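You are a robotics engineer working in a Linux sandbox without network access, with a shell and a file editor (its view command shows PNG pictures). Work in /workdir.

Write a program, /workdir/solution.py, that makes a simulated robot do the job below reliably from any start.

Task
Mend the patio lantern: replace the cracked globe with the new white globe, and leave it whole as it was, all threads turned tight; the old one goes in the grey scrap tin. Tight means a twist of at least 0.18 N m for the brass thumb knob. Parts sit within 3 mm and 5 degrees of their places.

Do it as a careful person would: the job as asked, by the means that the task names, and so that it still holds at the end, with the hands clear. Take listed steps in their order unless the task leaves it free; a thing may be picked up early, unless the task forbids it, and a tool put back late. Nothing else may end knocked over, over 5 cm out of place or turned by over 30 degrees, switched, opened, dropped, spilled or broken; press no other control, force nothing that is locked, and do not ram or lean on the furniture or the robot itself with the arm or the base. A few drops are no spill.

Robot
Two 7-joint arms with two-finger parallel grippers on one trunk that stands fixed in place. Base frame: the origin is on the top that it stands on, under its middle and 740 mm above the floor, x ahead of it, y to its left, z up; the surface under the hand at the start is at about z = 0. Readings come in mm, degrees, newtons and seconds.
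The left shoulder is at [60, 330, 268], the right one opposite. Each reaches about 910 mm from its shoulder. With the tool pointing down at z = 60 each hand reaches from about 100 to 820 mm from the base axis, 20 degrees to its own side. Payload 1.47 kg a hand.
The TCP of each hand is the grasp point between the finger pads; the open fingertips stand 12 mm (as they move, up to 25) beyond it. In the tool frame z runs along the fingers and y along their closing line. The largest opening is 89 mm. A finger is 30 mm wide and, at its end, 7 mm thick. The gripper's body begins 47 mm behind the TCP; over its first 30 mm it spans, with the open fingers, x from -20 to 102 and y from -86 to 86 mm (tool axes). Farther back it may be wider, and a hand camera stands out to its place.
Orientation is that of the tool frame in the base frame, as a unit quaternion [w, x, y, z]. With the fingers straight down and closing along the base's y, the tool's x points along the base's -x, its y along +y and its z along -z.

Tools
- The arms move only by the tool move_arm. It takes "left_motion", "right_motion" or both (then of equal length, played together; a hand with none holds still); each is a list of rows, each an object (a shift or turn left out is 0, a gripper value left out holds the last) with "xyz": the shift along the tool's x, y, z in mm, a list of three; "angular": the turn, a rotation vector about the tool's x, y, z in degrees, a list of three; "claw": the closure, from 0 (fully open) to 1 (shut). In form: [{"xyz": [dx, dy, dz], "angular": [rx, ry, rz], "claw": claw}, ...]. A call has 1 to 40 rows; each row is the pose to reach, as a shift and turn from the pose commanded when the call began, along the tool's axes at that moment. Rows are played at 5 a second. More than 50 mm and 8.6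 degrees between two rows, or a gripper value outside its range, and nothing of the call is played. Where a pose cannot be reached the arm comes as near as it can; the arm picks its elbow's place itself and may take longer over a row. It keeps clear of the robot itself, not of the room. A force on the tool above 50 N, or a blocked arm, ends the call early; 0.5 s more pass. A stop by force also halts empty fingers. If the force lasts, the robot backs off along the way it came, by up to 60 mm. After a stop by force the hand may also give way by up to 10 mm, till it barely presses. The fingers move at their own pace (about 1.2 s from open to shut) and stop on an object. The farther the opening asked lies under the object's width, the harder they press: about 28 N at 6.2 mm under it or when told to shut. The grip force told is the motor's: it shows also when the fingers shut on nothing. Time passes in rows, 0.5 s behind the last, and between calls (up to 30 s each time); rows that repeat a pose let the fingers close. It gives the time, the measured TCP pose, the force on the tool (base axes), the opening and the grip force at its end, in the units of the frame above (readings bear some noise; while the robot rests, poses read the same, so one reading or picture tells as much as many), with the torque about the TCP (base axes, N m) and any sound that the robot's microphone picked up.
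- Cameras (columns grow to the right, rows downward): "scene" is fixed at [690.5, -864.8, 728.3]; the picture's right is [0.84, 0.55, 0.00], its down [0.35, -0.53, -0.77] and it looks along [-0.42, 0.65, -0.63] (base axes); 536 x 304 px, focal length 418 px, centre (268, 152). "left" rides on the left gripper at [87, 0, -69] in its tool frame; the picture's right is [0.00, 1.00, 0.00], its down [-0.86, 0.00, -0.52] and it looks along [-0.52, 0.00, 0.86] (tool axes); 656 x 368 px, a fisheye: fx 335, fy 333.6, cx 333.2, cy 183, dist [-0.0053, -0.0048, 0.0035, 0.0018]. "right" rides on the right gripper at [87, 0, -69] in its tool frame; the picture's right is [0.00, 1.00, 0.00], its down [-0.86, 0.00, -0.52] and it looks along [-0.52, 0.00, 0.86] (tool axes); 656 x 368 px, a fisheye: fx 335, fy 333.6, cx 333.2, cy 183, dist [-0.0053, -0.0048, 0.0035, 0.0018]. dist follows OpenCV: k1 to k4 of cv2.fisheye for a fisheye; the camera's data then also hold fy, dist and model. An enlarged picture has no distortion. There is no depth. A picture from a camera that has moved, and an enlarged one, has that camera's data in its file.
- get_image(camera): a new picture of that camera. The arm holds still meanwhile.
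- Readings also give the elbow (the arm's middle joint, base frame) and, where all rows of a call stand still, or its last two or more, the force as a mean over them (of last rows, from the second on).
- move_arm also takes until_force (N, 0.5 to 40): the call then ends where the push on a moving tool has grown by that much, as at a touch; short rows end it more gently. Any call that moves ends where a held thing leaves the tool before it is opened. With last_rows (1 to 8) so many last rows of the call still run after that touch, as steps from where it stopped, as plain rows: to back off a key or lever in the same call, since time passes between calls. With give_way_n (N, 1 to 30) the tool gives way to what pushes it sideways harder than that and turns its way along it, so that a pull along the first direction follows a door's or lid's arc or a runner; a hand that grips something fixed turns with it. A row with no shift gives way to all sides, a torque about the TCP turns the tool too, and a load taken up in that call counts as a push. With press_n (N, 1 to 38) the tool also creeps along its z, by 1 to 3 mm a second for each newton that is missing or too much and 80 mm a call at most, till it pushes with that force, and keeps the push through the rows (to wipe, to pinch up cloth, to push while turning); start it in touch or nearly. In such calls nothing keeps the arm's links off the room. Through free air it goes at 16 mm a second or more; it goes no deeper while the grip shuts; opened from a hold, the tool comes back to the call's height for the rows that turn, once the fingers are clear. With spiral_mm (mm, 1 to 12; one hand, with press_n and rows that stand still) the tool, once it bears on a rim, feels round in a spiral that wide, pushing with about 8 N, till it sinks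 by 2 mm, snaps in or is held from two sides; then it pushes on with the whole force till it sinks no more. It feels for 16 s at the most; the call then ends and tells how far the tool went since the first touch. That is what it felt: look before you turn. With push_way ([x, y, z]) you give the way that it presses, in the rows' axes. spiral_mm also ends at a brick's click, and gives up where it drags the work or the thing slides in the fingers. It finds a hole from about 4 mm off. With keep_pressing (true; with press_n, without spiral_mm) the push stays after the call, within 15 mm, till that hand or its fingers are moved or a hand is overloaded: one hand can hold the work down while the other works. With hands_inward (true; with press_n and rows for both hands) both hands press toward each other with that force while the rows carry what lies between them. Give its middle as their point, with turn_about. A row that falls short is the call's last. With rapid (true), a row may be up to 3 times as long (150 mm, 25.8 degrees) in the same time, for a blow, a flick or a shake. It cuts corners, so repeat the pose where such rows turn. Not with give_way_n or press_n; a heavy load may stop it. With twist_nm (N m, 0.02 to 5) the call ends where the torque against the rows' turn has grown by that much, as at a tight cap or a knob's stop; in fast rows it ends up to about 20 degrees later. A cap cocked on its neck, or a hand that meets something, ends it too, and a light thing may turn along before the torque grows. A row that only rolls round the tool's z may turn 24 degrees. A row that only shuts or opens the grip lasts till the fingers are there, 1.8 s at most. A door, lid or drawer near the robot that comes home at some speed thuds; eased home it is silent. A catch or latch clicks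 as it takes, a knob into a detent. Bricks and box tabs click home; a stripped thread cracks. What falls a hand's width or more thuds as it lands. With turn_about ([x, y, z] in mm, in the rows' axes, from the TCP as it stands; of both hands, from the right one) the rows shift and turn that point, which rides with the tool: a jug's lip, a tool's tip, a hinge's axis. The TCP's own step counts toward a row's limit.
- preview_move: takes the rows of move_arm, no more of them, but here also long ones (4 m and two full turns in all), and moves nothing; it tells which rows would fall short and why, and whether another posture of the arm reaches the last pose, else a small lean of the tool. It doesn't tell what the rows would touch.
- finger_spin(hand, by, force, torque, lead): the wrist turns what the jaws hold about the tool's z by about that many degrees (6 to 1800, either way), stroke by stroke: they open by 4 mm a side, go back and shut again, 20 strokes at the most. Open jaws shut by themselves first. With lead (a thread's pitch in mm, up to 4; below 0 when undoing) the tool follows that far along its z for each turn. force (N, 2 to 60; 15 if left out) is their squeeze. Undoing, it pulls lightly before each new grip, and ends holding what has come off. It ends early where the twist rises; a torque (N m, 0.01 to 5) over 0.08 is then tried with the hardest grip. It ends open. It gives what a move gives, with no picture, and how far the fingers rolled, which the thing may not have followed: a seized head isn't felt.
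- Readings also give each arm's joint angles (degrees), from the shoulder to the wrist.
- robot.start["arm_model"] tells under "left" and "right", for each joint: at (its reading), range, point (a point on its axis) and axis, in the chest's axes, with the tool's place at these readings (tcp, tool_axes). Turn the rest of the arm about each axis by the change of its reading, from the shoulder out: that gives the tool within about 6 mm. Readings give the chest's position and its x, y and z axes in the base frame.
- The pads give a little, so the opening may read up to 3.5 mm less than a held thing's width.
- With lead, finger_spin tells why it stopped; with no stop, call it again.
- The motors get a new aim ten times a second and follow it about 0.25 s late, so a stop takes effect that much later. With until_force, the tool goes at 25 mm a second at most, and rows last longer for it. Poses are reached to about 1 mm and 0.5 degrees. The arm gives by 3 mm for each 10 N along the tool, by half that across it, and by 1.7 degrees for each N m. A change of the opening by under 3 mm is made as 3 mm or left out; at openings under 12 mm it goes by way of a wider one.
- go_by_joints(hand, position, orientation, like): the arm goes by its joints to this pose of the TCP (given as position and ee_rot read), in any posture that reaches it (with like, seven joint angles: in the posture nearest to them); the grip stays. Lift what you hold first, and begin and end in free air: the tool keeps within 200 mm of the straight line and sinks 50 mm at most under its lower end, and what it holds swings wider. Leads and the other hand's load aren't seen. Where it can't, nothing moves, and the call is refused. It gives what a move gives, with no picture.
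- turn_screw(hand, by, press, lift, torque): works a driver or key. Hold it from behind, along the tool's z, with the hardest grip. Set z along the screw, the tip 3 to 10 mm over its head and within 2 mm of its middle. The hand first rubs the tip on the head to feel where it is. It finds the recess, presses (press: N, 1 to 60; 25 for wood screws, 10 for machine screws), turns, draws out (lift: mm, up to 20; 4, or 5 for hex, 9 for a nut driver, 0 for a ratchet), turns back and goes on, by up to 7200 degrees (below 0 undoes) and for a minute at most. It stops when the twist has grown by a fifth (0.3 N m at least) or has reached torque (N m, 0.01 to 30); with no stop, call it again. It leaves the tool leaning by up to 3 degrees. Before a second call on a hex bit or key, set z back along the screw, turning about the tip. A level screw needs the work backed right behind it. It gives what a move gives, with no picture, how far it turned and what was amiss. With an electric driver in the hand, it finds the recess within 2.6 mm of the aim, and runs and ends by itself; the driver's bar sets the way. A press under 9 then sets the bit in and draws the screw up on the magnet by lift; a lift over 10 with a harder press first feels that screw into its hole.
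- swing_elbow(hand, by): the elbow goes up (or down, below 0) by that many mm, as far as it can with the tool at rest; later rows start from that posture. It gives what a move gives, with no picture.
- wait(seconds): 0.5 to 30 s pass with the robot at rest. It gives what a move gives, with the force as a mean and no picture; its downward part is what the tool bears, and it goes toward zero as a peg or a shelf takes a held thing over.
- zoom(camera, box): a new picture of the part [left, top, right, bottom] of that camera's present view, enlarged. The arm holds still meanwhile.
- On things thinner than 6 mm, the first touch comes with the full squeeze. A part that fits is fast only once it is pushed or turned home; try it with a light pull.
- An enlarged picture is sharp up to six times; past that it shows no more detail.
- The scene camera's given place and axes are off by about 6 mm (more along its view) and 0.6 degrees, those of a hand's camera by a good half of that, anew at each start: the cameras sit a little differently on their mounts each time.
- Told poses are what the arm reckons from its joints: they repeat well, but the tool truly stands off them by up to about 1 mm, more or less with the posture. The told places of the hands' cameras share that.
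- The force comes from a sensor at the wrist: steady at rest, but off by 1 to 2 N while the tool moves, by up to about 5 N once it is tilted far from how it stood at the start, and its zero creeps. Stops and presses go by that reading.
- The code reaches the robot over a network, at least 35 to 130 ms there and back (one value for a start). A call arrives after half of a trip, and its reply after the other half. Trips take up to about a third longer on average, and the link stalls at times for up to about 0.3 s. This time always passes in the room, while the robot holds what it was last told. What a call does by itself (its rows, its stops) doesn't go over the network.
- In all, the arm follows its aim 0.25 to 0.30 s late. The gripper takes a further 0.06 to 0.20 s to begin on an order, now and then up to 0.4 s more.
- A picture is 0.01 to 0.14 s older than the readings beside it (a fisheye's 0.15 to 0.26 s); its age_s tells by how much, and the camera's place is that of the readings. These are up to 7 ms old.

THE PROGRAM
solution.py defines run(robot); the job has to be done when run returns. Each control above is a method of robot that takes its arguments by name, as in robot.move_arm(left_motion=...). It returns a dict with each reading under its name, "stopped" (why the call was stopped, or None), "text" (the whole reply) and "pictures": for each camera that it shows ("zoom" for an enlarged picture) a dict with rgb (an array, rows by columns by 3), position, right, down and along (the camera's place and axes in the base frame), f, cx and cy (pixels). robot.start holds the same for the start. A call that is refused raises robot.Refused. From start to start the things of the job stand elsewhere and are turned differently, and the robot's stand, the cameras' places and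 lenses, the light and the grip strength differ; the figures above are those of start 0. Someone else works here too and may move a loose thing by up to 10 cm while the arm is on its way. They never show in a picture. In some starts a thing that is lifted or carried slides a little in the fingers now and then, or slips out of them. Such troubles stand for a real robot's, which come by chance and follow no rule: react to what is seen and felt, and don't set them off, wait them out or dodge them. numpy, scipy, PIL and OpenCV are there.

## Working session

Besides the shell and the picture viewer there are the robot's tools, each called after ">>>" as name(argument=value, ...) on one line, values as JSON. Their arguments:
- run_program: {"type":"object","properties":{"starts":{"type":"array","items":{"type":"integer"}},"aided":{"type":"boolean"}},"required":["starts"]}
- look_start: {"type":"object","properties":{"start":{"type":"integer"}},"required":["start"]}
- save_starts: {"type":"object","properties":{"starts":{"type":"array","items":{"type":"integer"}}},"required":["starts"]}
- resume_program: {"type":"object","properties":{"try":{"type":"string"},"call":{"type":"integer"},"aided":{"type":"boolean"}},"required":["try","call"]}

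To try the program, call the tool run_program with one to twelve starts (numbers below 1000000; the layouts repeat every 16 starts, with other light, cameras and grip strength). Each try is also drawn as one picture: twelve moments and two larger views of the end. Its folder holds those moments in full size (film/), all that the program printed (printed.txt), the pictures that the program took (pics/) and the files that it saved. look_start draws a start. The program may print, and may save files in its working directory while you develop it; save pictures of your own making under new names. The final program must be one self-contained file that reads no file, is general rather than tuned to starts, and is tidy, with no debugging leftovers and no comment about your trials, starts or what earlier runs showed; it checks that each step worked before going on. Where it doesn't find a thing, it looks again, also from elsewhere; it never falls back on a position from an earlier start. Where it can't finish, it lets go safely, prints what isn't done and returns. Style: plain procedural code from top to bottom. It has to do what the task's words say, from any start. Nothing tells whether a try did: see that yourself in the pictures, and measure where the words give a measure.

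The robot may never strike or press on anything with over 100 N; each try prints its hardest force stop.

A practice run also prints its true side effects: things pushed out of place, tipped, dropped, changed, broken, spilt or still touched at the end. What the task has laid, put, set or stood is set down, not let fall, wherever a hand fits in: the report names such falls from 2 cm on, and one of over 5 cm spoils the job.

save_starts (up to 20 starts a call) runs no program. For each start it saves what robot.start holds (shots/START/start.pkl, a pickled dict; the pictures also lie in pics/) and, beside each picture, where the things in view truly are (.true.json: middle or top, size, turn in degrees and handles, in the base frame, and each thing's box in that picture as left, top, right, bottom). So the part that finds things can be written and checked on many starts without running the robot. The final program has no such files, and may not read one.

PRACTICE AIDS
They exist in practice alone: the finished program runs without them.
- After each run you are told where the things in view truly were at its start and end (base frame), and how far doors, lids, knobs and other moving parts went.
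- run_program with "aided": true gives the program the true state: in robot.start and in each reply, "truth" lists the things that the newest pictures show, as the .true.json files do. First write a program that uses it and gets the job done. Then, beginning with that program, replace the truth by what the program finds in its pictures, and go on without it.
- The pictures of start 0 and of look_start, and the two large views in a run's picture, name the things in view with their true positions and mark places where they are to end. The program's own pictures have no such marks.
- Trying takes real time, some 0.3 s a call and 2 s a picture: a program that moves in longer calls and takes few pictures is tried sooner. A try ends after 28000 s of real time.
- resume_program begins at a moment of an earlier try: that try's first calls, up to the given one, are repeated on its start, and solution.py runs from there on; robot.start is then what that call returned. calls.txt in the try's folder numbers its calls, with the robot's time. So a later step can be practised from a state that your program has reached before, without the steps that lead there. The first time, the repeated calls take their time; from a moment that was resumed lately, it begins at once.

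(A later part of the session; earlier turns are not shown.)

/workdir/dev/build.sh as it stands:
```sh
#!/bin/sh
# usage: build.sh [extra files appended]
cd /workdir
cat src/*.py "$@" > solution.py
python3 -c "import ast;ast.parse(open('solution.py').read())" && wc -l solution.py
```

>>> resume_program(try="035_start5015", call=398)

```text
start 5015: the program ran to its end; ended at 772 s after 47 calls; force stops 0; side effects: none; picture: runs/039_start5015/film.png
truly, at the start (base frame, mm): lantern base middle [437.0, 253.0, 74.0], turned 43.0 degrees; new white globe middle [337.0, 26.0, 35.0], turned 20.0 degrees; wire guard middle [437.0, 253.0, 82.0], turned 43.0 degrees; lantern hood middle [437.0, 253.0, 131.0], turned 43.0 degrees; brass thumb knob middle [437.0, 253.0, 151.0], turned 43.0 degrees; cracked globe middle [437.0, 253.0, 79.0], turned 43.0 degrees; lantern scrap top [800.0, -20.0, 4.0], turned 180.0 degrees; lantern leaflet middle [472.0, -314.0, 133.0], turned -161.0 degrees
truly, at the end (base frame, mm): lantern base middle [426.0, 258.0, 74.0], turned 52.0 degrees; new white globe middle [427.0, 258.0, 79.0], turned 62.0 degrees; wire guard middle [428.0, 258.0, 82.0], turned 55.0 degrees; lantern hood middle [427.0, 257.0, 131.0], turned 90.0 degrees; brass thumb knob middle [426.0, 258.0, 151.0], turned -170.0 degrees; cracked globe middle [802.0, -21.0, 39.0], turned 77.0 degrees; lantern scrap top [800.0, -20.0, 4.0], turned 180.0 degrees
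```

>>> resume_program(try="035_start5016", call=366)

```text
start 5016: the program ran to its end; ended at 637 s after 56 calls; force stops 0; side effects: none; picture: runs/040_start5016/film.png
truly, at the start (base frame, mm): lantern base middle [164.0, -194.0, 74.0], turned -131.0 degrees; new white globe middle [345.0, -194.0, 35.0], turned 4.0 degrees; wire guard middle [164.0, -194.0, 82.0], turned -131.0 degrees; lantern hood middle [164.0, -194.0, 131.0], turned -131.0 degrees; brass thumb knob middle [164.0, -194.0, 151.0], turned -131.0 degrees; cracked globe middle [164.0, -194.0, 79.0], turned -131.0 degrees; lantern scrap top [370.0, 150.0, 4.0], turned -90.0 degrees; lantern leaflet middle [649.0, -43.0, 133.0], turned -85.0 degrees; grey scrap tin middle [370.0, 150.0, 15.0], turned -90.0 degrees
truly, at the end (base frame, mm): lantern base middle [160.0, -197.0, 74.0], turned -123.0 degrees; new white globe middle [160.0, -197.0, 79.0], turned -40.0 degrees; wire guard middle [160.0, -197.0, 82.0], turned -154.0 degrees; lantern hood middle [161.0, -197.0, 131.0], turned -104.0 degrees; brass thumb knob middle [160.0, -197.0, 151.0], turned -29.0 degrees; cracked globe middle [371.0, 151.0, 39.0], turned -6.0 degrees; lantern scrap top [370.0, 150.0, 4.0], turned -90.0 degrees; grey scrap tin middle [370.0, 150.0, 15.0], turned -90.0 degrees
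```

>>> resume_program(try="035_start5017", call=374)

```text
start 5017: the program ran to its end; ended at 671 s after 49 calls; force stops 0; side effects: none; picture: runs/041_start5017/film.png
truly, at the start (base frame, mm): lantern base middle [568.0, -304.0, 74.0], turned -63.0 degrees; new white globe middle [726.0, -52.0, 35.0], turned 1.0 degrees; wire guard middle [568.0, -304.0, 82.0], turned -63.0 degrees; lantern hood middle [568.0, -304.0, 131.0], turned -63.0 degrees; brass thumb knob middle [568.0, -304.0, 151.0], turned -63.0 degrees; cracked globe middle [568.0, -304.0, 79.0], turned -63.0 degrees; lantern scrap top [300.0, 20.0, 4.0], turned 0.0 degrees; grey scrap tin middle [300.0, 20.0, 15.0], turned 0.0 degrees; lantern leaflet middle [431.0, 325.0, 133.0], turned -11.0 degrees
truly, at the end (base frame, mm): lantern base middle [555.0, -302.0, 74.0], turned -58.0 degrees; new white globe middle [555.0, -302.0, 79.0], turned -14.0 degrees; wire guard middle [556.0, -303.0, 82.0], turned -59.0 degrees; lantern hood middle [555.0, -302.0, 131.0], turned -30.0 degrees; brass thumb knob middle [555.0, -302.0, 151.0], turned 28.0 degrees; cracked globe middle [299.0, 23.0, 39.0], turned -10.0 degrees; lantern scrap top [300.0, 20.0, 4.0], turned 0.0 degrees
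```

>>> resume_program(try="035_start5018", call=376)

```text
start 5018: the program ran to its end; ended at 677 s after 56 calls; force stops 0; side effects: none; picture: runs/042_start5018/film.png
truly, at the start (base frame, mm): lantern base middle [627.0, -292.0, 74.0], turned -74.0 degrees; new white globe middle [669.0, 117.0, 35.0], turned 164.0 degrees; wire guard middle [627.0, -292.0, 82.0], turned -74.0 degrees; lantern hood middle [627.0, -292.0, 131.0], turned -74.0 degrees; brass thumb knob middle [627.0, -292.0, 151.0], turned -74.0 degrees; cracked globe middle [627.0, -292.0, 79.0], turned -74.0 degrees; lantern scrap top [300.0, 20.0, 4.0], turned 0.0 degrees; grey scrap tin middle [300.0, 20.0, 15.0], turned 0.0 degrees; lantern leaflet middle [420.0, 357.0, 133.0], turned -5.0 degrees
truly, at the end (base frame, mm): lantern base middle [623.0, -288.0, 74.0], turned -64.0 degrees; new white globe middle [623.0, -288.0, 79.0], turned 141.0 degrees; wire guard middle [623.0, -287.0, 82.0], turned -61.0 degrees; lantern hood middle [624.0, -288.0, 131.0], turned -29.0 degrees; brass thumb knob middle [623.0, -288.0, 151.0], turned 2.0 degrees; cracked globe middle [298.0, 21.0, 39.0], turned -20.0 degrees; lantern scrap top [300.0, 20.0, 4.0], turned 0.0 degrees
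```

>>> resume_program(try="035_start5019", call=383)

```text
start 5019: the program ran to its end; ended at 655 s after 53 calls; force stops 0; side effects: none; picture: runs/043_start5019/film.png
truly, at the start (base frame, mm): lantern base middle [237.0, 108.0, 74.0], turned 48.0 degrees; new white globe middle [519.0, -103.0, 35.0], turned -68.0 degrees; wire guard middle [237.0, 108.0, 82.0], turned 48.0 degrees; lantern hood middle [237.0, 108.0, 131.0], turned 48.0 degrees; brass thumb knob middle [237.0, 108.0, 151.0], turned 48.0 degrees; cracked globe middle [237.0, 108.0, 79.0], turned 48.0 degrees; lantern scrap top [800.0, -20.0, 4.0], turned 180.0 degrees
truly, at the end (base frame, mm): lantern base middle [234.0, 99.0, 74.0], turned 56.0 degrees; new white globe middle [234.0, 98.0, 79.0], turned -22.0 degrees; wire guard middle [234.0, 99.0, 82.0], turned 56.0 degrees; lantern hood middle [234.0, 98.0, 131.0], turned 89.0 degrees; brass thumb knob middle [234.0, 99.0, 151.0], turned 122.0 degrees; cracked globe middle [801.0, -21.0, 39.0], turned 37.0 degrees; lantern scrap top [800.0, -20.0, 4.0], turned 180.0 degrees
```

>>> resume_program(try="035_start5020", call=398)

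```text
start 5020: the program ran to its end; ended at 711 s after 50 calls; force stops 0; side effects: none; picture: runs/044_start5020/film.png
truly, at the start (base frame, mm): lantern base middle [283.0, -207.0, 74.0], turned -145.0 degrees; new white globe middle [39.0, 97.0, 35.0], turned -170.0 degrees; wire guard middle [283.0, -207.0, 82.0], turned -145.0 degrees; lantern hood middle [283.0, -207.0, 131.0], turned -145.0 degrees; brass thumb knob middle [283.0, -207.0, 151.0], turned -145.0 degrees; cracked globe middle [283.0, -207.0, 79.0], turned -145.0 degrees; lantern scrap top [370.0, 350.0, 4.0], turned -90.0 degrees; lantern leaflet middle [585.0, 64.0, 133.0], turned -94.0 degrees
truly, at the end (base frame, mm): lantern base middle [277.0, -212.0, 74.0], turned -129.0 degrees; new white globe middle [277.0, -211.0, 79.0], turned -90.0 degrees; wire guard middle [278.0, -211.0, 82.0], turned 151.0 degrees; lantern hood middle [277.0, -211.0, 131.0], turned -123.0 degrees; brass thumb knob middle [277.0, -212.0, 151.0], turned -69.0 degrees; cracked globe middle [371.0, 348.0, 39.0], turned -13.0 degrees; lantern scrap top [370.0, 350.0, 4.0], turned -90.0 degrees; lantern leaflet middle [585.0, 64.0, 133.0], turned -94.0 degrees
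```

>>> resume_program(try="035_start5021", call=377)

```text
start 5021: the program ran to its end; ended at 661 s after 56 calls; force stops 0; side effects: none; picture: runs/045_start5021/film.png
truly, at the start (base frame, mm): lantern base middle [166.0, -141.0, 74.0], turned 141.0 degrees; new white globe middle [34.0, -210.0, 35.0], turned 62.0 degrees; wire guard middle [166.0, -141.0, 82.0], turned 141.0 degrees; lantern hood middle [166.0, -141.0, 131.0], turned 141.0 degrees; brass thumb knob middle [166.0, -141.0, 151.0], turned 141.0 degrees; cracked globe middle [166.0, -141.0, 79.0], turned 141.0 degrees; lantern scrap top [370.0, 150.0, 4.0], turned -90.0 degrees; lantern leaflet middle [665.0, 34.0, 133.0], turned -101.0 degrees; grey scrap tin middle [370.0, 150.0, 15.0], turned -90.0 degrees
truly, at the end (base frame, mm): lantern base middle [155.0, -151.0, 74.0], turned 140.0 degrees; new white globe middle [155.0, -150.0, 79.0], turned 59.0 degrees; wire guard middle [156.0, -150.0, 82.0], turned 139.0 degrees; lantern hood middle [155.0, -150.0, 131.0], turned 160.0 degrees; brass thumb knob middle [155.0, -151.0, 151.0], turned -117.0 degrees; cracked globe middle [369.0, 151.0, 39.0], turned 140.0 degrees; lantern scrap top [370.0, 150.0, 4.0], turned -90.0 degrees; grey scrap tin middle [370.0, 150.0, 15.0], turned -90.0 degrees
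```

>>> resume_program(try="035_start5023", call=394)

```text
start 5023: the program ran to its end; ended at 710 s after 54 calls; force stops 0; side effects: none; picture: runs/046_start5023/film.png
truly, at the start (base frame, mm): lantern base middle [737.0, -170.0, 74.0], turned -124.0 degrees; new white globe middle [615.0, -108.0, 35.0], turned 54.0 degrees; wire guard middle [737.0, -170.0, 82.0], turned -124.0 degrees; lantern hood middle [737.0, -170.0, 131.0], turned -124.0 degrees; brass thumb knob middle [737.0, -170.0, 151.0], turned -124.0 degrees; cracked globe middle [737.0, -170.0, 79.0], turned -124.0 degrees; lantern scrap top [300.0, 20.0, 4.0], turned 0.0 degrees; lantern leaflet middle [530.0, 279.0, 133.0], turned -20.0 degrees; grey scrap tin middle [300.0, 20.0, 15.0], turned 0.0 degrees
truly, at the end (base frame, mm): lantern base middle [742.0, -168.0, 74.0], turned -132.0 degrees; new white globe middle [741.0, -168.0, 79.0], turned 37.0 degrees; wire guard middle [741.0, -167.0, 82.0], turned -134.0 degrees; lantern hood middle [741.0, -168.0, 131.0], turned -112.0 degrees; brass thumb knob middle [742.0, -168.0, 151.0], turned 112.0 degrees; cracked globe middle [298.0, 21.0, 39.0], turned -79.0 degrees; lantern scrap top [300.0, 20.0, 4.0], turned 0.0 degrees
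```

>>> resume_program(try="035_start5011", call=357)

```text
start 5011: the program ran to its end; ended at 643 s after 53 calls; force stops 0; side effects: none; picture: runs/047_start5011/film.png
truly, at the start (base frame, mm): lantern base middle [172.0, -136.0, 74.0], turned -130.0 degrees; new white globe middle [408.0, -148.0, 35.0], turned -77.0 degrees; wire guard middle [172.0, -136.0, 82.0], turned -130.0 degrees; lantern hood middle [172.0, -136.0, 131.0], turned -130.0 degrees; brass thumb knob middle [172.0, -136.0, 151.0], turned -130.0 degrees; cracked globe middle [172.0, -136.0, 79.0], turned -130.0 degrees; lantern scrap top [370.0, 250.0, 4.0], turned -90.0 degrees; lantern leaflet middle [591.0, -60.0, 133.0], turned -94.0 degrees; grey scrap tin middle [370.0, 250.0, 15.0], turned -90.0 degrees
truly, at the end (base frame, mm): lantern base middle [171.0, -127.0, 74.0], turned -123.0 degrees; new white globe middle [171.0, -127.0, 79.0], turned -94.0 degrees; wire guard middle [173.0, -127.0, 82.0], turned -122.0 degrees; lantern hood middle [171.0, -127.0, 131.0], turned -108.0 degrees; brass thumb knob middle [171.0, -127.0, 151.0], turned -66.0 degrees; cracked globe middle [373.0, 252.0, 39.0], turned -66.0 degrees; lantern scrap top [370.0, 250.0, 4.0], turned -90.0 degrees; lantern leaflet middle [591.0, -60.0, 133.0], turned -94.0 degrees
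```

```bash
cd /workdir; grep -H 'LOOSEN\|CRASH' runs/0[34]?_start50*/log.txt | cut -c6-220; sh dev/build.sh; cmp solution.py bak/solution_035.py && echo restored
```

```text
036_start5012/log.txt:LOOSEN 0.28 0.21 0.22 0.28 0.24 0.21 0.23 0.19 0.09 0.09 0.13 0.14
037_start5013/log.txt:LOOSEN 0.15 0.11 0.09 0.16 0.16 0.19 0.16 0.26 0.29 0.26 0.31 0.29
038_start5014/log.txt:LOOSEN 0.23 0.20 0.19 0.20 0.15 0.14 0.09 0.15 0.20 0.25 0.35 0.30
039_start5015/log.txt:LOOSEN 0.16 0.25 0.21 0.29 0.25 0.33 0.30 0.29 0.27 0.27 0.23 0.16
040_start5016/log.txt:LOOSEN 0.23 0.29 0.28 0.28 0.24 0.22 0.24 0.21 0.18 0.13 0.13 0.07
041_start5017/log.txt:LOOSEN 0.14 0.17 0.26 0.26 0.31 0.26 0.27 0.32 0.26 0.28 0.21 0.22
042_start5018/log.txt:LOOSEN 0.21 0.20 0.19 0.16 0.13 0.12 0.19 0.24 0.31 0.24 0.24 0.29
043_start5019/log.txt:LOOSEN 0.13 0.23 0.14 0.30 0.23 0.26 0.15 0.16 0.16 0.15 0.13 0.15
044_start5020/log.txt:LOOSEN 0.13 0.20 0.22 0.18 0.17 0.17 0.13 0.10 0.16 0.24 0.35 0.34
045_start5021/log.txt:LOOSEN 0.16 0.22 0.21 0.20 0.15 0.16 0.09 0.11 0.14 0.22 0.24 0.22
046_start5023/log.txt:LOOSEN 0.13 0.21 0.20 0.28 0.15 0.25 0.21 0.11 0.17 0.16 0.10 0.11
047_start5011/log.txt:LOOSEN 0.32 0.24 0.27 0.30 0.29 0.23 0.21 0.21 0.19 0.21 0.14 0.12
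1863 solution.py
restored
```

>>> run_program(starts=[5022,5024,5025,5026,70000,70001,70002,70014,81236,93451,120015,333333])

```text
start 5022: the program ran to its end; ended at 617 s after 383 calls; force stops 0; side effects: none; picture: runs/048_start5022/film.png
truly, at the start (base frame, mm): lantern base middle [536.0, 217.0, 74.0], turned 82.0 degrees; new white globe middle [402.0, -103.0, 35.0], turned -41.0 degrees; wire guard middle [536.0, 217.0, 82.0], turned 82.0 degrees; lantern hood middle [536.0, 217.0, 131.0], turned 82.0 degrees; brass thumb knob middle [536.0, 217.0, 151.0], turned 82.0 degrees; cracked globe middle [536.0, 217.0, 79.0], turned 82.0 degrees; lantern scrap top [800.0, -20.0, 4.0], turned 180.0 degrees
truly, at the end (base frame, mm): lantern base middle [531.0, 220.0, 74.0], turned 88.0 degrees; new white globe middle [532.0, 220.0, 79.0], turned -1.0 degrees; wire guard middle [532.0, 220.0, 82.0], turned 88.0 degrees; lantern hood middle [532.0, 220.0, 131.0], turned 114.0 degrees; brass thumb knob middle [531.0, 220.0, 151.0], turned -110.0 degrees; cracked globe middle [801.0, -20.0, 39.0], turned 101.0 degrees; lantern scrap top [800.0, -20.0, 4.0], turned 180.0 degrees
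trying again: the new globe is not where it was
done: the lantern is whole with its new globe, and the cracked one is in the tin

start 5024: the program ran to its end; ended at 629 s after 389 calls; force stops 0; side effects: none; picture: runs/048_start5024/film.png
truly, at the start (base frame, mm): lantern base middle [411.0, -463.0, 74.0], turned -177.0 degrees; new white globe middle [497.0, -229.0, 35.0], turned -18.0 degrees; wire guard middle [411.0, -463.0, 82.0], turned -177.0 degrees; lantern hood middle [411.0, -463.0, 131.0], turned -177.0 degrees; brass thumb knob middle [411.0, -463.0, 151.0], turned -177.0 degrees; cracked globe middle [411.0, -463.0, 79.0], turned -177.0 degrees; lantern scrap top [226.0, 14.0, 4.0], turned -45.0 degrees; lantern leaflet middle [583.0, -19.0, 133.0], turned -31.0 degrees; grey scrap tin middle [226.0, 14.0, 15.0], turned -45.0 degrees
truly, at the end (base frame, mm): lantern base middle [398.0, -458.0, 74.0], turned -175.0 degrees; new white globe middle [399.0, -458.0, 79.0], turned -45.0 degrees; wire guard middle [398.0, -459.0, 82.0], turned -179.0 degrees; lantern hood middle [398.0, -458.0, 131.0], turned -129.0 degrees; brass thumb knob middle [398.0, -458.0, 151.0], turned -102.0 degrees; cracked globe middle [230.0, 17.0, 39.0], turned -96.0 degrees; lantern scrap top [226.0, 14.0, 4.0], turned -45.0 degrees
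trying again: the knob slipped out
done: the lantern is whole with its new globe, and the cracked one is in the tin

start 5025: the program ran to its end; ended at 706 s after 455 calls; force stops 0; side effects: none; picture: runs/048_start5025/film.png
truly, at the start (base frame, mm): lantern base middle [686.0, -191.0, 74.0], turned -82.0 degrees; new white globe middle [798.0, 72.0, 35.0], turned 34.0 degrees; wire guard middle [686.0, -191.0, 82.0], turned -82.0 degrees; lantern hood middle [686.0, -191.0, 131.0], turned -82.0 degrees; brass thumb knob middle [686.0, -191.0, 151.0], turned -82.0 degrees; cracked globe middle [686.0, -191.0, 79.0], turned -82.0 degrees; lantern scrap top [300.0, 20.0, 4.0], turned 0.0 degrees; lantern leaflet middle [680.0, 317.0, 133.0], turned -20.0 degrees; grey scrap tin middle [300.0, 20.0, 15.0], turned 0.0 degrees
truly, at the end (base frame, mm): lantern base middle [685.0, -193.0, 74.0], turned -76.0 degrees; new white globe middle [685.0, -193.0, 79.0], turned -7.0 degrees; wire guard middle [685.0, -193.0, 82.0], turned -85.0 degrees; lantern hood middle [686.0, -193.0, 131.0], turned -71.0 degrees; brass thumb knob middle [685.0, -193.0, 151.0], turned -31.0 degrees; cracked globe middle [301.0, 22.0, 39.0], turned -38.0 degrees; lantern scrap top [300.0, 20.0, 4.0], turned 0.0 degrees
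trying again: the hood is not where it was
trying again: the hood does not go onto its seat
trying again: the hood met something on its way down
trying again: the hood met something on its way down
done: the lantern is whole with its new globe, and the cracked one is in the tin

start 5026: the program ran to its end; ended at 557 s after 375 calls; force stops 0; side effects: none; picture: runs/048_start5026/film.png
truly, at the start (base frame, mm): lantern base middle [473.0, 282.0, 74.0], turned 80.0 degrees; new white globe middle [546.0, 124.0, 35.0], turned -10.0 degrees; wire guard middle [473.0, 282.0, 82.0], turned 80.0 degrees; lantern hood middle [473.0, 282.0, 131.0], turned 80.0 degrees; brass thumb knob middle [473.0, 282.0, 151.0], turned 80.0 degrees; cracked globe middle [473.0, 282.0, 79.0], turned 80.0 degrees; lantern scrap top [800.0, -20.0, 4.0], turned 180.0 degrees
truly, at the end (base frame, mm): lantern base middle [464.0, 285.0, 74.0], turned 86.0 degrees; new white globe middle [464.0, 285.0, 79.0], turned 58.0 degrees; wire guard middle [464.0, 285.0, 82.0], turned 56.0 degrees; lantern hood middle [465.0, 285.0, 131.0], turned 117.0 degrees; brass thumb knob middle [464.0, 285.0, 151.0], turned -149.0 degrees; cracked globe middle [800.0, -22.0, 39.0], turned 106.0 degrees; lantern scrap top [800.0, -20.0, 4.0], turned 180.0 degrees
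done: the lantern is whole with its new globe, and the cracked one is in the tin

start 70000: the program ran to its end; ended at 554 s after 362 calls; force stops 0; side effects: none; picture: runs/048_start70000/film.png
truly, at the start (base frame, mm): lantern base middle [411.0, -463.0, 74.0], turned -177.0 degrees; new white globe middle [497.0, -229.0, 35.0], turned -18.0 degrees; wire guard middle [411.0, -463.0, 82.0], turned -177.0 degrees; lantern hood middle [411.0, -463.0, 131.0], turned -177.0 degrees; brass thumb knob middle [411.0, -463.0, 151.0], turned -177.0 degrees; cracked globe middle [411.0, -463.0, 79.0], turned -177.0 degrees; lantern scrap top [226.0, 14.0, 4.0], turned -45.0 degrees; lantern leaflet middle [583.0, -19.0, 133.0], turned -31.0 degrees; grey scrap tin middle [226.0, 14.0, 15.0], turned -45.0 degrees
truly, at the end (base frame, mm): lantern base middle [400.0, -454.0, 74.0], turned -173.0 degrees; new white globe middle [400.0, -455.0, 79.0], turned -47.0 degrees; wire guard middle [401.0, -455.0, 82.0], turned -174.0 degrees; lantern hood middle [401.0, -453.0, 131.0], turned -127.0 degrees; brass thumb knob middle [400.0, -454.0, 151.0], turned -116.0 degrees; cracked globe middle [230.0, 18.0, 39.0], turned -93.0 degrees; lantern scrap top [226.0, 14.0, 4.0], turned -45.0 degrees
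done: the lantern is whole with its new globe, and the cracked one is in the tin

start 70001: the program ran to its end; ended at 596 s after 381 calls; force stops 0; side effects: none; picture: runs/048_start70001/film.png
truly, at the start (base frame, mm): lantern base middle [686.0, -191.0, 74.0], turned -82.0 degrees; new white globe middle [798.0, 71.0, 35.0], turned 34.0 degrees; wire guard middle [686.0, -191.0, 82.0], turned -82.0 degrees; lantern hood middle [686.0, -191.0, 131.0], turned -82.0 degrees; brass thumb knob middle [686.0, -191.0, 151.0], turned -82.0 degrees; cracked globe middle [686.0, -191.0, 79.0], turned -82.0 degrees; lantern scrap top [300.0, 20.0, 4.0], turned 0.0 degrees; grey scrap tin middle [300.0, 20.0, 15.0], turned 0.0 degrees; lantern leaflet middle [680.0, 316.0, 133.0], turned -20.0 degrees
truly, at the end (base frame, mm): lantern base middle [685.0, -189.0, 74.0], turned -85.0 degrees; new white globe middle [685.0, -189.0, 79.0], turned -16.0 degrees; wire guard middle [685.0, -189.0, 82.0], turned -85.0 degrees; lantern hood middle [685.0, -189.0, 131.0], turned -66.0 degrees; brass thumb knob middle [685.0, -189.0, 151.0], turned -33.0 degrees; cracked globe middle [297.0, 19.0, 39.0], turned -37.0 degrees; lantern scrap top [300.0, 20.0, 4.0], turned 0.0 degrees
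done: the lantern is whole with its new globe, and the cracked one is in the tin

start 70002: the program ran to its end; ended at 1021 s after 513 calls; force stops 1, the hardest at 57 N; side effects: none; picture: runs/048_start70002/film.png
truly, at the start (base frame, mm): lantern base middle [473.0, 282.0, 74.0], turned 80.0 degrees; new white globe middle [546.0, 124.0, 35.0], turned -10.0 degrees; wire guard middle [473.0, 282.0, 82.0], turned 80.0 degrees; lantern hood middle [473.0, 282.0, 131.0], turned 80.0 degrees; brass thumb knob middle [473.0, 282.0, 151.0], turned 80.0 degrees; cracked globe middle [473.0, 282.0, 79.0], turned 80.0 degrees; lantern scrap top [800.0, -20.0, 4.0], turned 180.0 degrees; lantern leaflet middle [654.0, -266.0, 133.0], turned -179.0 degrees
truly, at the end (base frame, mm): lantern base middle [523.0, 246.0, 74.0], turned 78.0 degrees; new white globe middle [522.0, 246.0, 79.0], turned -146.0 degrees; wire guard middle [522.0, 245.0, 82.0], turned -23.0 degrees; lantern hood middle [522.0, 246.0, 131.0], turned 104.0 degrees; brass thumb knob middle [546.0, 181.0, 10.0], turned 86.0 degrees; cracked globe middle [799.0, -24.0, 39.0], turned 109.0 degrees; lantern scrap top [800.0, -20.0, 4.0], turned 180.0 degrees
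trying again: the guard slipped out
trying again: the new globe does not go onto its seat
trying again: the new globe slipped out
trying again: the knob slipped out
trying again: the fingers met something beside the knob
trying again: the fingers met something beside the knob
trying again: the fingers met something beside the knob
trying again: the fingers met something beside the knob
trying again: the arm was stopped on its way
trying again: the fingers met something beside the knob
trying again: the fingers met something beside the knob
trying again: the fingers met something beside the knob
trying again: the fingers met something beside the knob
stopped: the fingers met something beside the knob. Not done: tighten the knob

start 70014: the program ran to its end; ended at 587 s after 372 calls; force stops 0; side effects: none; picture: runs/048_start70014/film.png
truly, at the start (base frame, mm): lantern base middle [536.0, 217.0, 74.0], turned 82.0 degrees; new white globe middle [402.0, -103.0, 35.0], turned -41.0 degrees; wire guard middle [536.0, 217.0, 82.0], turned 82.0 degrees; lantern hood middle [536.0, 217.0, 131.0], turned 82.0 degrees; brass thumb knob middle [536.0, 217.0, 151.0], turned 82.0 degrees; cracked globe middle [536.0, 217.0, 79.0], turned 82.0 degrees; lantern scrap top [800.0, -20.0, 4.0], turned 180.0 degrees
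truly, at the end (base frame, mm): lantern base middle [536.0, 218.0, 74.0], turned 84.0 degrees; new white globe middle [536.0, 217.0, 79.0], turned -1.0 degrees; wire guard middle [536.0, 216.0, 82.0], turned 84.0 degrees; lantern hood middle [536.0, 218.0, 131.0], turned 113.0 degrees; brass thumb knob middle [536.0, 218.0, 151.0], turned -99.0 degrees; cracked globe middle [800.0, -22.0, 39.0], turned 105.0 degrees; lantern scrap top [800.0, -20.0, 4.0], turned 180.0 degrees
done: the lantern is whole with its new globe, and the cracked one is in the tin

start 81236: the program ran to its end; ended at 583 s after 379 calls; force stops 0; side effects: none; picture: runs/048_start81236/film.png
truly, at the start (base frame, mm): lantern base middle [555.0, -119.0, 74.0], turned -107.0 degrees; new white globe middle [662.0, -231.0, 35.0], turned 7.0 degrees; wire guard middle [555.0, -119.0, 82.0], turned -107.0 degrees; lantern hood middle [555.0, -119.0, 131.0], turned -107.0 degrees; brass thumb knob middle [555.0, -119.0, 151.0], turned -107.0 degrees; cracked globe middle [555.0, -119.0, 79.0], turned -107.0 degrees; lantern scrap top [200.0, 20.0, 4.0], turned 0.0 degrees; lantern leaflet middle [360.0, 325.0, 133.0], turned 12.0 degrees; grey scrap tin middle [200.0, 20.0, 15.0], turned 0.0 degrees
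truly, at the end (base frame, mm): lantern base middle [552.0, -120.0, 74.0], turned -102.0 degrees; new white globe middle [552.0, -120.0, 79.0], turned 24.0 degrees; wire guard middle [553.0, -120.0, 82.0], turned -104.0 degrees; lantern hood middle [552.0, -119.0, 131.0], turned -97.0 degrees; brass thumb knob middle [552.0, -120.0, 151.0], turned -62.0 degrees; cracked globe middle [199.0, 22.0, 39.0], turned -61.0 degrees; lantern scrap top [200.0, 20.0, 4.0], turned 0.0 degrees
done: the lantern is whole with its new globe, and the cracked one is in the tin

start 93451: the program ran to its end; ended at 623 s after 389 calls; force stops 0; side effects: none; picture: runs/048_start93451/film.png
truly, at the start (base frame, mm): lantern base middle [237.0, 108.0, 74.0], turned 48.0 degrees; new white globe middle [519.0, -103.0, 35.0], turned -68.0 degrees; wire guard middle [237.0, 108.0, 82.0], turned 48.0 degrees; lantern hood middle [237.0, 108.0, 131.0], turned 48.0 degrees; brass thumb knob middle [237.0, 108.0, 151.0], turned 48.0 degrees; cracked globe middle [237.0, 108.0, 79.0], turned 48.0 degrees; lantern scrap top [800.0, -20.0, 4.0], turned 180.0 degrees
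truly, at the end (base frame, mm): lantern base middle [228.0, 94.0, 74.0], turned 60.0 degrees; new white globe middle [229.0, 94.0, 79.0], turned -9.0 degrees; wire guard middle [229.0, 95.0, 82.0], turned 61.0 degrees; lantern hood middle [229.0, 94.0, 131.0], turned 94.0 degrees; brass thumb knob middle [228.0, 94.0, 151.0], turned 119.0 degrees; cracked globe middle [801.0, -22.0, 39.0], turned 31.0 degrees; lantern scrap top [800.0, -20.0, 4.0], turned 180.0 degrees
trying again: the new globe is not where it was
done: the lantern is whole with its new globe, and the cracked one is in the tin

start 120015: the program ran to its end; ended at 359 s after 243 calls; force stops 0; side effects: none; picture: runs/048_start120015/film.png
truly, at the start (base frame, mm): lantern base middle [737.0, -170.0, 74.0], turned -124.0 degrees; new white globe middle [615.0, -108.0, 35.0], turned 54.0 degrees; wire guard middle [737.0, -170.0, 82.0], turned -124.0 degrees; lantern hood middle [737.0, -170.0, 131.0], turned -124.0 degrees; brass thumb knob middle [737.0, -170.0, 151.0], turned -124.0 degrees; cracked globe middle [737.0, -170.0, 79.0], turned -124.0 degrees; lantern scrap top [300.0, 20.0, 4.0], turned 0.0 degrees; lantern leaflet middle [530.0, 279.0, 133.0], turned -20.0 degrees; grey scrap tin middle [300.0, 20.0, 15.0], turned 0.0 degrees
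truly, at the end (base frame, mm): lantern base middle [739.0, -172.0, 74.0], turned -120.0 degrees; new white globe middle [615.0, -108.0, 35.0], turned 54.0 degrees; wire guard middle [536.0, -83.0, 38.0], turned -107.0 degrees; lantern hood middle [584.0, 13.0, 11.0], turned -78.0 degrees; brass thumb knob middle [608.0, -204.0, 10.0], turned 69.0 degrees; cracked globe middle [319.0, 153.0, 35.0], turned -74.0 degrees; lantern scrap top [300.0, 20.0, 4.0], turned 0.0 degrees
trying again: the old globe met something on its way down
trying again: the old globe met something on its way down
trying again: the old globe met something on its way down
trying again: the old globe met something on its way down
trying again: the old globe met something on its way down
trying again: the old globe met something on its way down
trying again: the old globe met something on its way down
trying again: the old globe met something on its way down
trying again: the old globe met something on its way down
trying again: the old globe met something on its way down
stopped: the old globe met something on its way down. Not done: put the cracked globe in the tin; put on the new globe; put on the guard; put on the hood; tighten the knob

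start 333333: the program ran to its end; ended at 566 s after 370 calls; force stops 0; side effects: none; picture: runs/048_start333333/film.png
truly, at the start (base frame, mm): lantern base middle [314.0, -326.0, 74.0], turned 177.0 degrees; new white globe middle [375.0, -169.0, 35.0], turned -166.0 degrees; wire guard middle [314.0, -326.0, 82.0], turned 177.0 degrees; lantern hood middle [314.0, -326.0, 131.0], turned 177.0 degrees; brass thumb knob middle [314.0, -326.0, 151.0], turned 177.0 degrees; cracked globe middle [314.0, -326.0, 79.0], turned 177.0 degrees; lantern scrap top [370.0, 250.0, 4.0], turned -90.0 degrees; lantern leaflet middle [589.0, -54.0, 133.0], turned -96.0 degrees
truly, at the end (base frame, mm): lantern base middle [303.0, -322.0, 74.0], turned 180.0 degrees; new white globe middle [304.0, -322.0, 79.0], turned 123.0 degrees; wire guard middle [304.0, -322.0, 82.0], turned -164.0 degrees; lantern hood middle [304.0, -322.0, 131.0], turned -152.0 degrees; brass thumb knob middle [303.0, -322.0, 151.0], turned -45.0 degrees; cracked globe middle [371.0, 251.0, 39.0], turned -120.0 degrees; lantern scrap top [370.0, 250.0, 4.0], turned -90.0 degrees
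done: the lantern is whole with its new globe, and the cracked one is in the tin
```

View /workdir/runs/048_start120015/film.png

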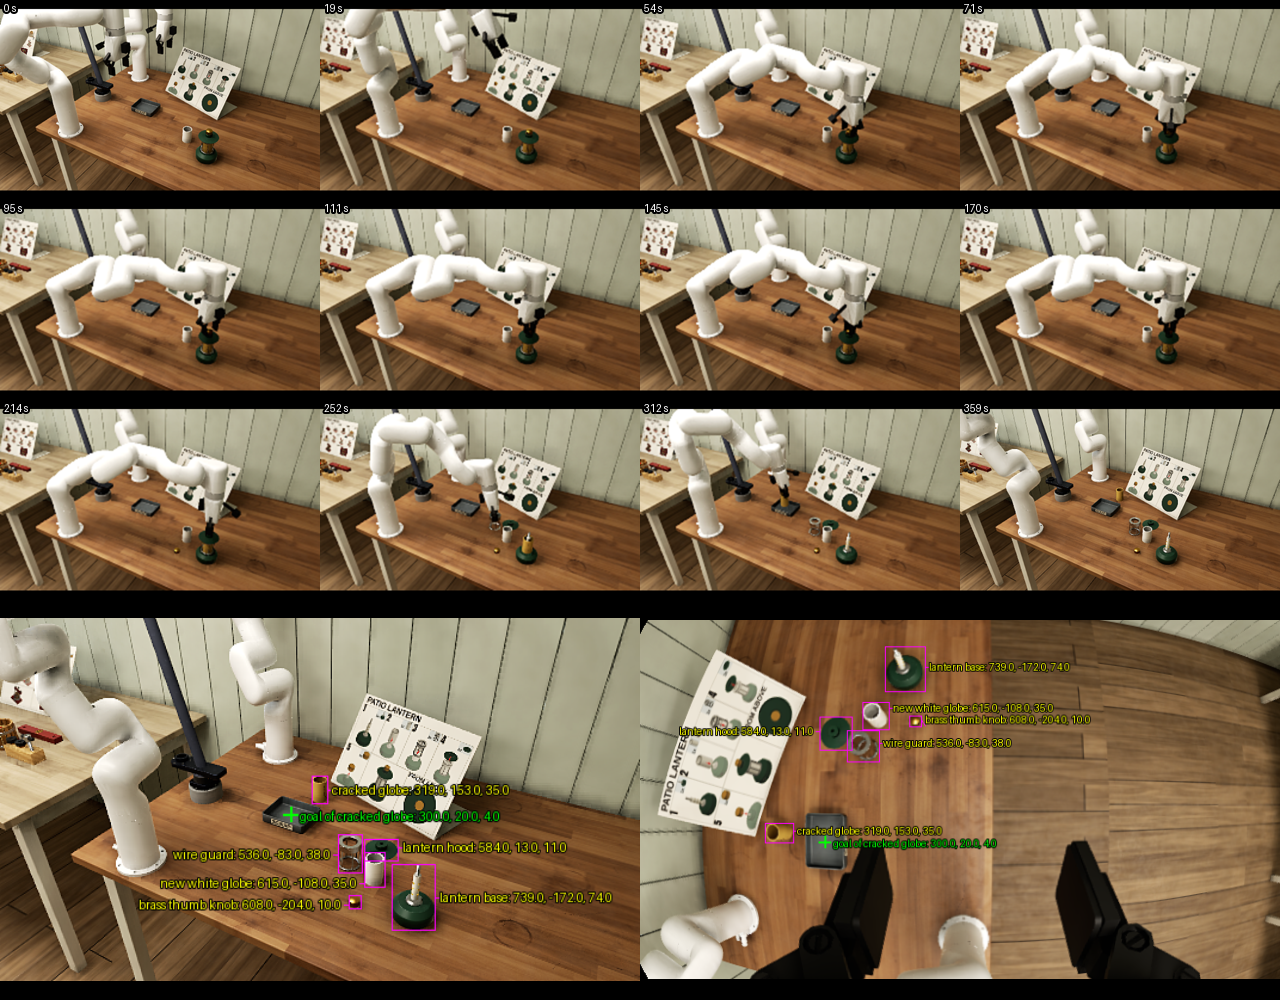

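```bash
cd /workdir; cat dev/trace.py; sed -n 185,243p runs/048_start120015/calls.txt | awk '{printf "%s %s %s; ", $1,$2,$4}'; ls runs/048_start120015/pics | tail -8; sh dev/build.sh dev/trace.py dev/wrap.py
```

```text
# ---- dev tracing
TN={'base':'lantern base','new globe':'new white globe','old globe':'cracked globe','guard':'wire guard','hood':'lantern hood','knob':'brass thumb knob'}
def f1(v): return '['+' '.join('%.1f'%x for x in np.atleast_1d(v))+']'
def terr(name, body):
    t=TRUTH.get(TN[name])
    if not t: return ''
    h={'base':148,'globe':70,'guard':75,'hood':21,'knob':19}[body[0]]
    return '%s err%s tilt %.1f/%s'%(name,f1(body[1]+body[2]*h/2-t['centre']),np.degrees(np.arccos(np.clip(body[2][2],-1,1))),t.get('tilt'))
def hs(job,arm): return 'p%s F%s T%.2f w%.0f op%.1f'%(f1(reading(job,arm,'position')),f1(felt(job,arm)),twist(job,arm),wrist_of(arm),reading(job,arm,'opening'))
def kn():
    k,b=TRUTH.get('brass thumb knob'),TRUTH.get('lantern base')
    return ' knob%s y%s base%s y%s'%(f1(k['centre']),k['yaw'],f1(b['centre'][:2]),b['yaw']) if k and b else ''
def traced(name,show):
    f=globals().get(name)
    if f is None: return
    def g(*a,**k):
        job=a[0]
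        try: r=f(*a,**k)
        except Exception as e:
            if not getattr(e,'_t',0): print('#%d t%.0f %s RAISED %r'%(job.robot.k,job.now['t'],name,e)); e._t=1
            raise
        s=show(r,*a,**k)
        if s is not None: print('#%d t%.0f %s %s'%(job.robot.k,job.now['t'],name,s))
        return r
    globals()[name]=g
_search=search; LAST={}
def search(*a,**k):
    r=_search(*a,**k); LAST['s']=r; return r
traced('measure',lambda r,job,view,names,*a,**k:'%s s%.2f %s '%(r,LAST['s'][1],f1(LAST['s'][0][:2]))+' '.join(terr(n,job.parts[n]).split(' tilt')[0] for n in dict.fromkeys([names[0],names[-1]])))
traced('measure_grip',lambda r,job,arm,*a,**k:'grip%s '%f1(arm.grip[1])+terr(arm.holds,held_body(job,arm)))
traced('calibrate',lambda r,job:'%s %s %s '%(job.worker.hand,f1(job.worker.mount[:3]),f1(np.degrees(job.worker.mount[3:])))+terr('base',job.parts['base']))
traced('settle',lambda r,job,arm,tcp,*a,**k:f1(reading(job,arm,'position')-tcp) if np.linalg.norm((reading(job,arm,'position')-tcp)*[1,1,.5])>.5 and k.get('tries',3)>1 else None)
traced('grasp',lambda r,job,arm,name,*a:name+' '+hs(job,arm))
traced('bear',lambda r,job,arm,f:'%s '%f+hs(job,arm) if f else None)
traced('screw',lambda r,job,arm,d,*a,**k:'%s/%.0f %s r%.1f '%(r,d,a[1:],job.risen)+hs(job,arm)+kn())
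traced('is_attached',lambda r,job,arm:str(r)+' '+hs(job,arm))
traced('lower',lambda r,job,arm,h:'%s %.1f/%.1f '%(arm.holds,r,h)+hs(job,arm))
def _rc(r,job,arm,tcp,rot,op):
    c=pose_cost(job,arm,np.array([p[0] for p in r]),np.array([p[1] for p in r]),op,[arm.holds],load_balls(arm))
    return 'to%s n%d cost %.1f at %d ends %.1f %.1f'%(f1(tcp),len(r),c.max(),c.argmax(),c[0],c[-1]) if c.max()>max(4,c[0]+1) else None
traced('route',_rc)
traced('go_by_joints',lambda r,job,arm,tcp,rot,j=None:None if j is None else 'off %s like %s drift %.0f'%(f1(arm.aim-tcp),f1(abs(reading(job,arm,'joint angles')-j).max()),drift_of(arm,reading(job,arm,'joint angles')[None])[0][0]))
for _n in ('survey','lay_aside','put_on','discard_globe','unscrew','screw_on','find_again'): traced(_n,lambda r,job,*a:' '.join(x for x in a if isinstance(x,str))+' DONE')
for _n in ('travel','lift','pick','stack','set_down','hover_over','take_knob'): traced(_n,lambda *a,**k:None)
traced('find_on_lantern',lambda r,job,arm,name:'%s %s z%.1f '%(name,r,job.parts[name][1][2])+terr(name,job.parts[name]))
traced('tighten',lambda r,job,arm,w,t:'%s %.2f'%(r,t)+kn())
traced('find_tin',lambda r,job,*a:'%s s%.2f %s'%(r,LAST['s'][1],f1(job.tin[1])))
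traced('fit_loose_part',lambda r,job,*a:None) if 0 else None
_flp=fit_loose_part
def fit_loose_part(*a):
    r=_flp(*a); LAST['f']=r[0]; return r
traced('loose_grip',lambda r,job,arm,name,*a:'%s %s cost %.1f %s tilt %.0f roll %.2f'%(name,arm.hand,r[0],f1(r[2]),tilt_of(r[3]),r[3][2,1]))
traced('take_loose',lambda *a:None)
traced('put_down',lambda r,job,arm:'%s tilt %.0f w%.0f'%(r,tilt_of(arm.aim_rot),wrist_of(arm)))
traced('find_part',lambda r,job,arm,name,*a:'%s sh%.2f %s %s'%(r,LAST.get('f',0),f1(job.parts[name][2]),terr(name,job.parts[name])))
_bg=best_guesses
def best_guesses(views,bodies,radius,*a,**k):
    r=_bg(views,bodies,radius,*a,**k)
    if radius==STRAY and bodies[0][0]!='tin':
        o=[]
        for s,b in r:
            if all(np.linalg.norm(middle_of(b)-m)>25 for _,m in o): o.append((s,middle_of(b)))
        print('   guesses',' '.join('%.2f%s'%(s,f1(m[:2])) for s,m in o[:3]))
    return r

_fpp=fit_perched_part
def fit_perched_part(v,*a):
    r=_fpp(v,*a); print('   perch views %d share %.2f foot %s lean %.0f'%(len(v),r[0],f1(r[1][1]-a[1]),lean_of(r[1][2]))); return r
185 289.7 move_arm; 186 291.3 move_arm; 187 292.7 move_arm; 188 292.7 get_image; 189 292.8 zoom; 190 294.1 move_arm; 191 296.0 move_arm; 192 297.6 move_arm; 193 299.0 move_arm; 194 299.0 get_image; 195 299.1 zoom; 196 300.4 move_arm; 197 302.2 move_arm; 198 303.8 move_arm; 199 305.2 move_arm; 200 305.3 get_image; 201 305.4 zoom; 202 306.7 move_arm; 203 308.6 move_arm; 204 310.1 move_arm; 205 311.5 move_arm; 206 311.6 get_image; 207 311.7 zoom; 208 312.9 move_arm; 209 314.8 move_arm; 210 316.4 move_arm; 211 317.8 move_arm; 212 317.9 get_image; 213 318.0 zoom; 214 319.2 move_arm; 215 321.1 move_arm; 216 322.6 move_arm; 217 324.1 move_arm; 218 324.1 get_image; 219 324.2 zoom; 220 325.5 move_arm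; 221 327.4 move_arm; 222 328.9 move_arm; 223 330.4 move_arm; 224 330.4 get_image; 225 330.5 zoom; 226 331.8 move_arm; 227 333.7 move_arm; 228 335.3 move_arm; 229 336.7 move_arm; 230 336.7 get_image; 231 336.8 zoom; 232 338.1 move_arm; 233 340.0 move_arm; 234 341.6 move_arm; 235 342.6 move_arm; 236 345.0 move_arm; 237 345.0 zoom; 238 346.3 move_arm; 239 348.3 move_arm; 240 349.3 move_arm; 241 350.4 move_arm; 242 351.4 move_arm; 243 358.8 move_arm; 261_zoom.json
261_zoom.png
266_right.json
266_right.png
267_zoom.json
267_zoom.png
273_zoom.json
273_zoom.png
1969 solution.py
```

>>> run_program(starts=[120015,5025,70002], aided=true)

```text
start 120015: the program ran to its end; ended at 643 s after 400 calls; force stops 0; side effects: none; picture: runs/049_start120015/film.png
truly, at the start (base frame, mm): lantern base middle [737.0, -170.0, 74.0], turned -124.0 degrees; new white globe middle [615.0, -108.0, 35.0], turned 54.0 degrees; wire guard middle [737.0, -170.0, 82.0], turned -124.0 degrees; lantern hood middle [737.0, -170.0, 131.0], turned -124.0 degrees; brass thumb knob middle [737.0, -170.0, 151.0], turned -124.0 degrees; cracked globe middle [737.0, -170.0, 79.0], turned -124.0 degrees; lantern scrap top [300.0, 20.0, 4.0], turned 0.0 degrees; lantern leaflet middle [530.0, 279.0, 133.0], turned -20.0 degrees; grey scrap tin middle [300.0, 20.0, 15.0], turned 0.0 degrees
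truly, at the end (base frame, mm): lantern base middle [744.0, -169.0, 74.0], turned -120.0 degrees; new white globe middle [744.0, -169.0, 79.0], turned 87.0 degrees; wire guard middle [746.0, -169.0, 82.0], turned -123.0 degrees; lantern hood middle [743.0, -168.0, 131.0], turned -105.0 degrees; brass thumb knob middle [744.0, -169.0, 151.0], turned 74.0 degrees; cracked globe middle [300.0, 22.0, 39.0], turned -71.0 degrees; lantern scrap top [300.0, 20.0, 4.0], turned 0.0 degrees

start 5025: the program ran to its end; ended at 633 s after 405 calls; force stops 0; side effects: none; picture: runs/049_start5025/film.png
truly, at the start (base frame, mm): lantern base middle [686.0, -191.0, 74.0], turned -82.0 degrees; new white globe middle [798.0, 72.0, 35.0], turned 34.0 degrees; wire guard middle [686.0, -191.0, 82.0], turned -82.0 degrees; lantern hood middle [686.0, -191.0, 131.0], turned -82.0 degrees; brass thumb knob middle [686.0, -191.0, 151.0], turned -82.0 degrees; cracked globe middle [686.0, -191.0, 79.0], turned -82.0 degrees; lantern scrap top [300.0, 20.0, 4.0], turned 0.0 degrees; lantern leaflet middle [680.0, 317.0, 133.0], turned -20.0 degrees; grey scrap tin middle [300.0, 20.0, 15.0], turned 0.0 degrees
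truly, at the end (base frame, mm): lantern base middle [683.0, -191.0, 74.0], turned -74.0 degrees; new white globe middle [683.0, -190.0, 79.0], turned -5.0 degrees; wire guard middle [683.0, -190.0, 82.0], turned -75.0 degrees; lantern hood middle [683.0, -190.0, 131.0], turned -64.0 degrees; brass thumb knob middle [683.0, -191.0, 151.0], turned -31.0 degrees; cracked globe middle [300.0, 24.0, 39.0], turned -40.0 degrees; lantern scrap top [300.0, 20.0, 4.0], turned 0.0 degrees

start 70002: the program ran to its end; ended at 847 s after 486 calls; force stops 0; side effects: none; picture: runs/049_start70002/film.png
truly, at the start (base frame, mm): lantern base middle [473.0, 282.0, 74.0], turned 80.0 degrees; new white globe middle [546.0, 124.0, 35.0], turned -10.0 degrees; wire guard middle [473.0, 282.0, 82.0], turned 80.0 degrees; lantern hood middle [473.0, 282.0, 131.0], turned 80.0 degrees; brass thumb knob middle [473.0, 282.0, 151.0], turned 80.0 degrees; cracked globe middle [473.0, 282.0, 79.0], turned 80.0 degrees; lantern scrap top [800.0, -20.0, 4.0], turned 180.0 degrees; lantern leaflet middle [654.0, -266.0, 133.0], turned -179.0 degrees
truly, at the end (base frame, mm): lantern base middle [466.0, 281.0, 74.0], turned 83.0 degrees; new white globe middle [467.0, 282.0, 79.0], turned 10.0 degrees; wire guard middle [467.0, 282.0, 82.0], turned 83.0 degrees; lantern hood middle [467.0, 282.0, 131.0], turned 116.0 degrees; brass thumb knob middle [466.0, 281.0, 151.0], turned 29.0 degrees; cracked globe middle [801.0, -18.0, 39.0], turned 105.0 degrees; lantern scrap top [800.0, -20.0, 4.0], turned -180.0 degrees
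```

```bash
cd /workdir; cat > dev/x_show.py <<'E'
import numpy as np, pickle
def run(robot):
    s = robot.start
    print({k: v for k, v in s.items() if k.startswith(('left_pos','left_ee','left_wrist','left_open','right_pos','right_ee','right_wrist','right_open','stopped'))})
    print(s.get('text','')[:0])
    T = {}
    for c in ('left', 'right', 'scene'):
        r = robot.get_image(camera=c); t = r['truth']
        for x in (t['things'] if isinstance(t, dict) else t): T[x['name']] = x
    for n, x in T.items(): print(n, x.get('centre'), x.get('tilt'))
E
cp dev/x_show.py solution.py; sed -n 165,185p runs/048_start120015/calls.txt | awk '{printf "%s %s %s; ", $1,$2,$4}'; ls runs/048_start120015/pics | grep png | tail -32 | tr '\n' ' '
```

```text
165 257.0 move_arm; 166 258.2 move_arm; 167 259.2 move_arm; 168 259.2 zoom; 169 262.6 move_arm; 170 262.7 zoom; 171 265.6 move_arm; 172 266.7 move_arm; 173 268.8 move_arm; 174 273.9 move_arm; 175 280.2 move_arm; 176 280.2 get_image; 177 280.3 zoom; 178 281.6 move_arm; 179 283.4 move_arm; 180 285.0 move_arm; 181 286.4 move_arm; 182 286.5 get_image; 183 286.6 zoom; 184 287.8 move_arm; 185 289.7 move_arm; 128_zoom.png 143_zoom.png 158_zoom.png 165_zoom.png 168_zoom.png 175_zoom.png 182_zoom.png 184_zoom.png 193_zoom.png 199_zoom.png 201_zoom.png 209_right.png 210_zoom.png 215_right.png 216_zoom.png 221_right.png 222_zoom.png 228_right.png 229_zoom.png 234_right.png 235_zoom.png 240_right.png 241_zoom.png 247_right.png 248_zoom.png 253_right.png 254_zoom.png 260_right.png 261_zoom.png 266_right.png 267_zoom.png 273_zoom.png 
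```

>>> resume_program(try="048_start120015", call=191, aided=true)

```text
start 120015: the program ran to its end; ended at 296 s after 3 calls; force stops 0; side effects: lantern globe old is still touched; picture: runs/050_start120015/film.png
truly, at the start (base frame, mm): lantern base middle [737.0, -170.0, 74.0], turned -124.0 degrees; new white globe middle [615.0, -108.0, 35.0], turned 54.0 degrees; wire guard middle [737.0, -170.0, 82.0], turned -124.0 degrees; lantern hood middle [737.0, -170.0, 131.0], turned -124.0 degrees; brass thumb knob middle [737.0, -170.0, 151.0], turned -124.0 degrees; cracked globe middle [737.0, -170.0, 79.0], turned -124.0 degrees; lantern scrap top [300.0, 20.0, 4.0], turned 0.0 degrees; lantern leaflet middle [530.0, 279.0, 133.0], turned -20.0 degrees; grey scrap tin middle [300.0, 20.0, 15.0], turned 0.0 degrees
truly, at the end (base frame, mm): lantern base middle [739.0, -172.0, 74.0], turned -120.0 degrees; new white globe middle [615.0, -108.0, 35.0], turned 54.0 degrees; wire guard middle [536.0, -83.0, 38.0], turned -107.0 degrees; lantern hood middle [584.0, 13.0, 11.0], turned -78.0 degrees; brass thumb knob middle [608.0, -204.0, 10.0], turned 69.0 degrees; cracked globe middle [296.0, 16.0, 39.0], turned -79.0 degrees; lantern scrap top [300.0, 20.0, 4.0], turned 0.0 degrees; grey scrap tin middle [300.0, 20.0, 15.0], turned 0.0 degrees; lantern leaflet middle [530.0, 279.0, 133.0], turned -20.0 degrees
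{'stopped': "stopped in row 7 (right hand): the force on the tool changed by as much as was asked; the commanded pose now lies on the row's line, as far along as the tool got", 'left_position': [331.1, 340.9, 679.1], 'left_ee_rot': [0.002, 0.954, 0.0, 0.298], 'left_wrist_force': [0.2, -0.1, -0.2], 'left_wrist_torque': [0.02, 0.01, 0.03], 'left_opening': 88.8, 'right_position': [296.0, 15.0, 92.7], 'right_ee_rot': [-0.044, 0.88, 0.466, 0.078], 'right_wrist_force': [-0.5, -0.4, 0.8], 'right_wrist_torque': [0.01, -0.03, 0.0], 'right_opening': 42.8, 'stopped in row 7 (right hand)': "the force on the tool changed by as much as was asked; the commanded pose now lies on the row's line, as far along as the tool got"}

lantern base [739.0, -172.0, 74.0] 0
new white globe [615.0, -108.0, 35.0] 0
wire guard [536.0, -83.0, 38.0] 0
lantern hood [584.0, 13.0, 11.0] 0
brass thumb knob [608.0, -204.0, 10.0] 0
cracked globe [296.0, 16.0, 39.0] 0
lantern scrap None None
grey scrap tin [300.0, 20.0, 15.0] 0
lantern leaflet [530.0, 279.0, 133.0] 0
```

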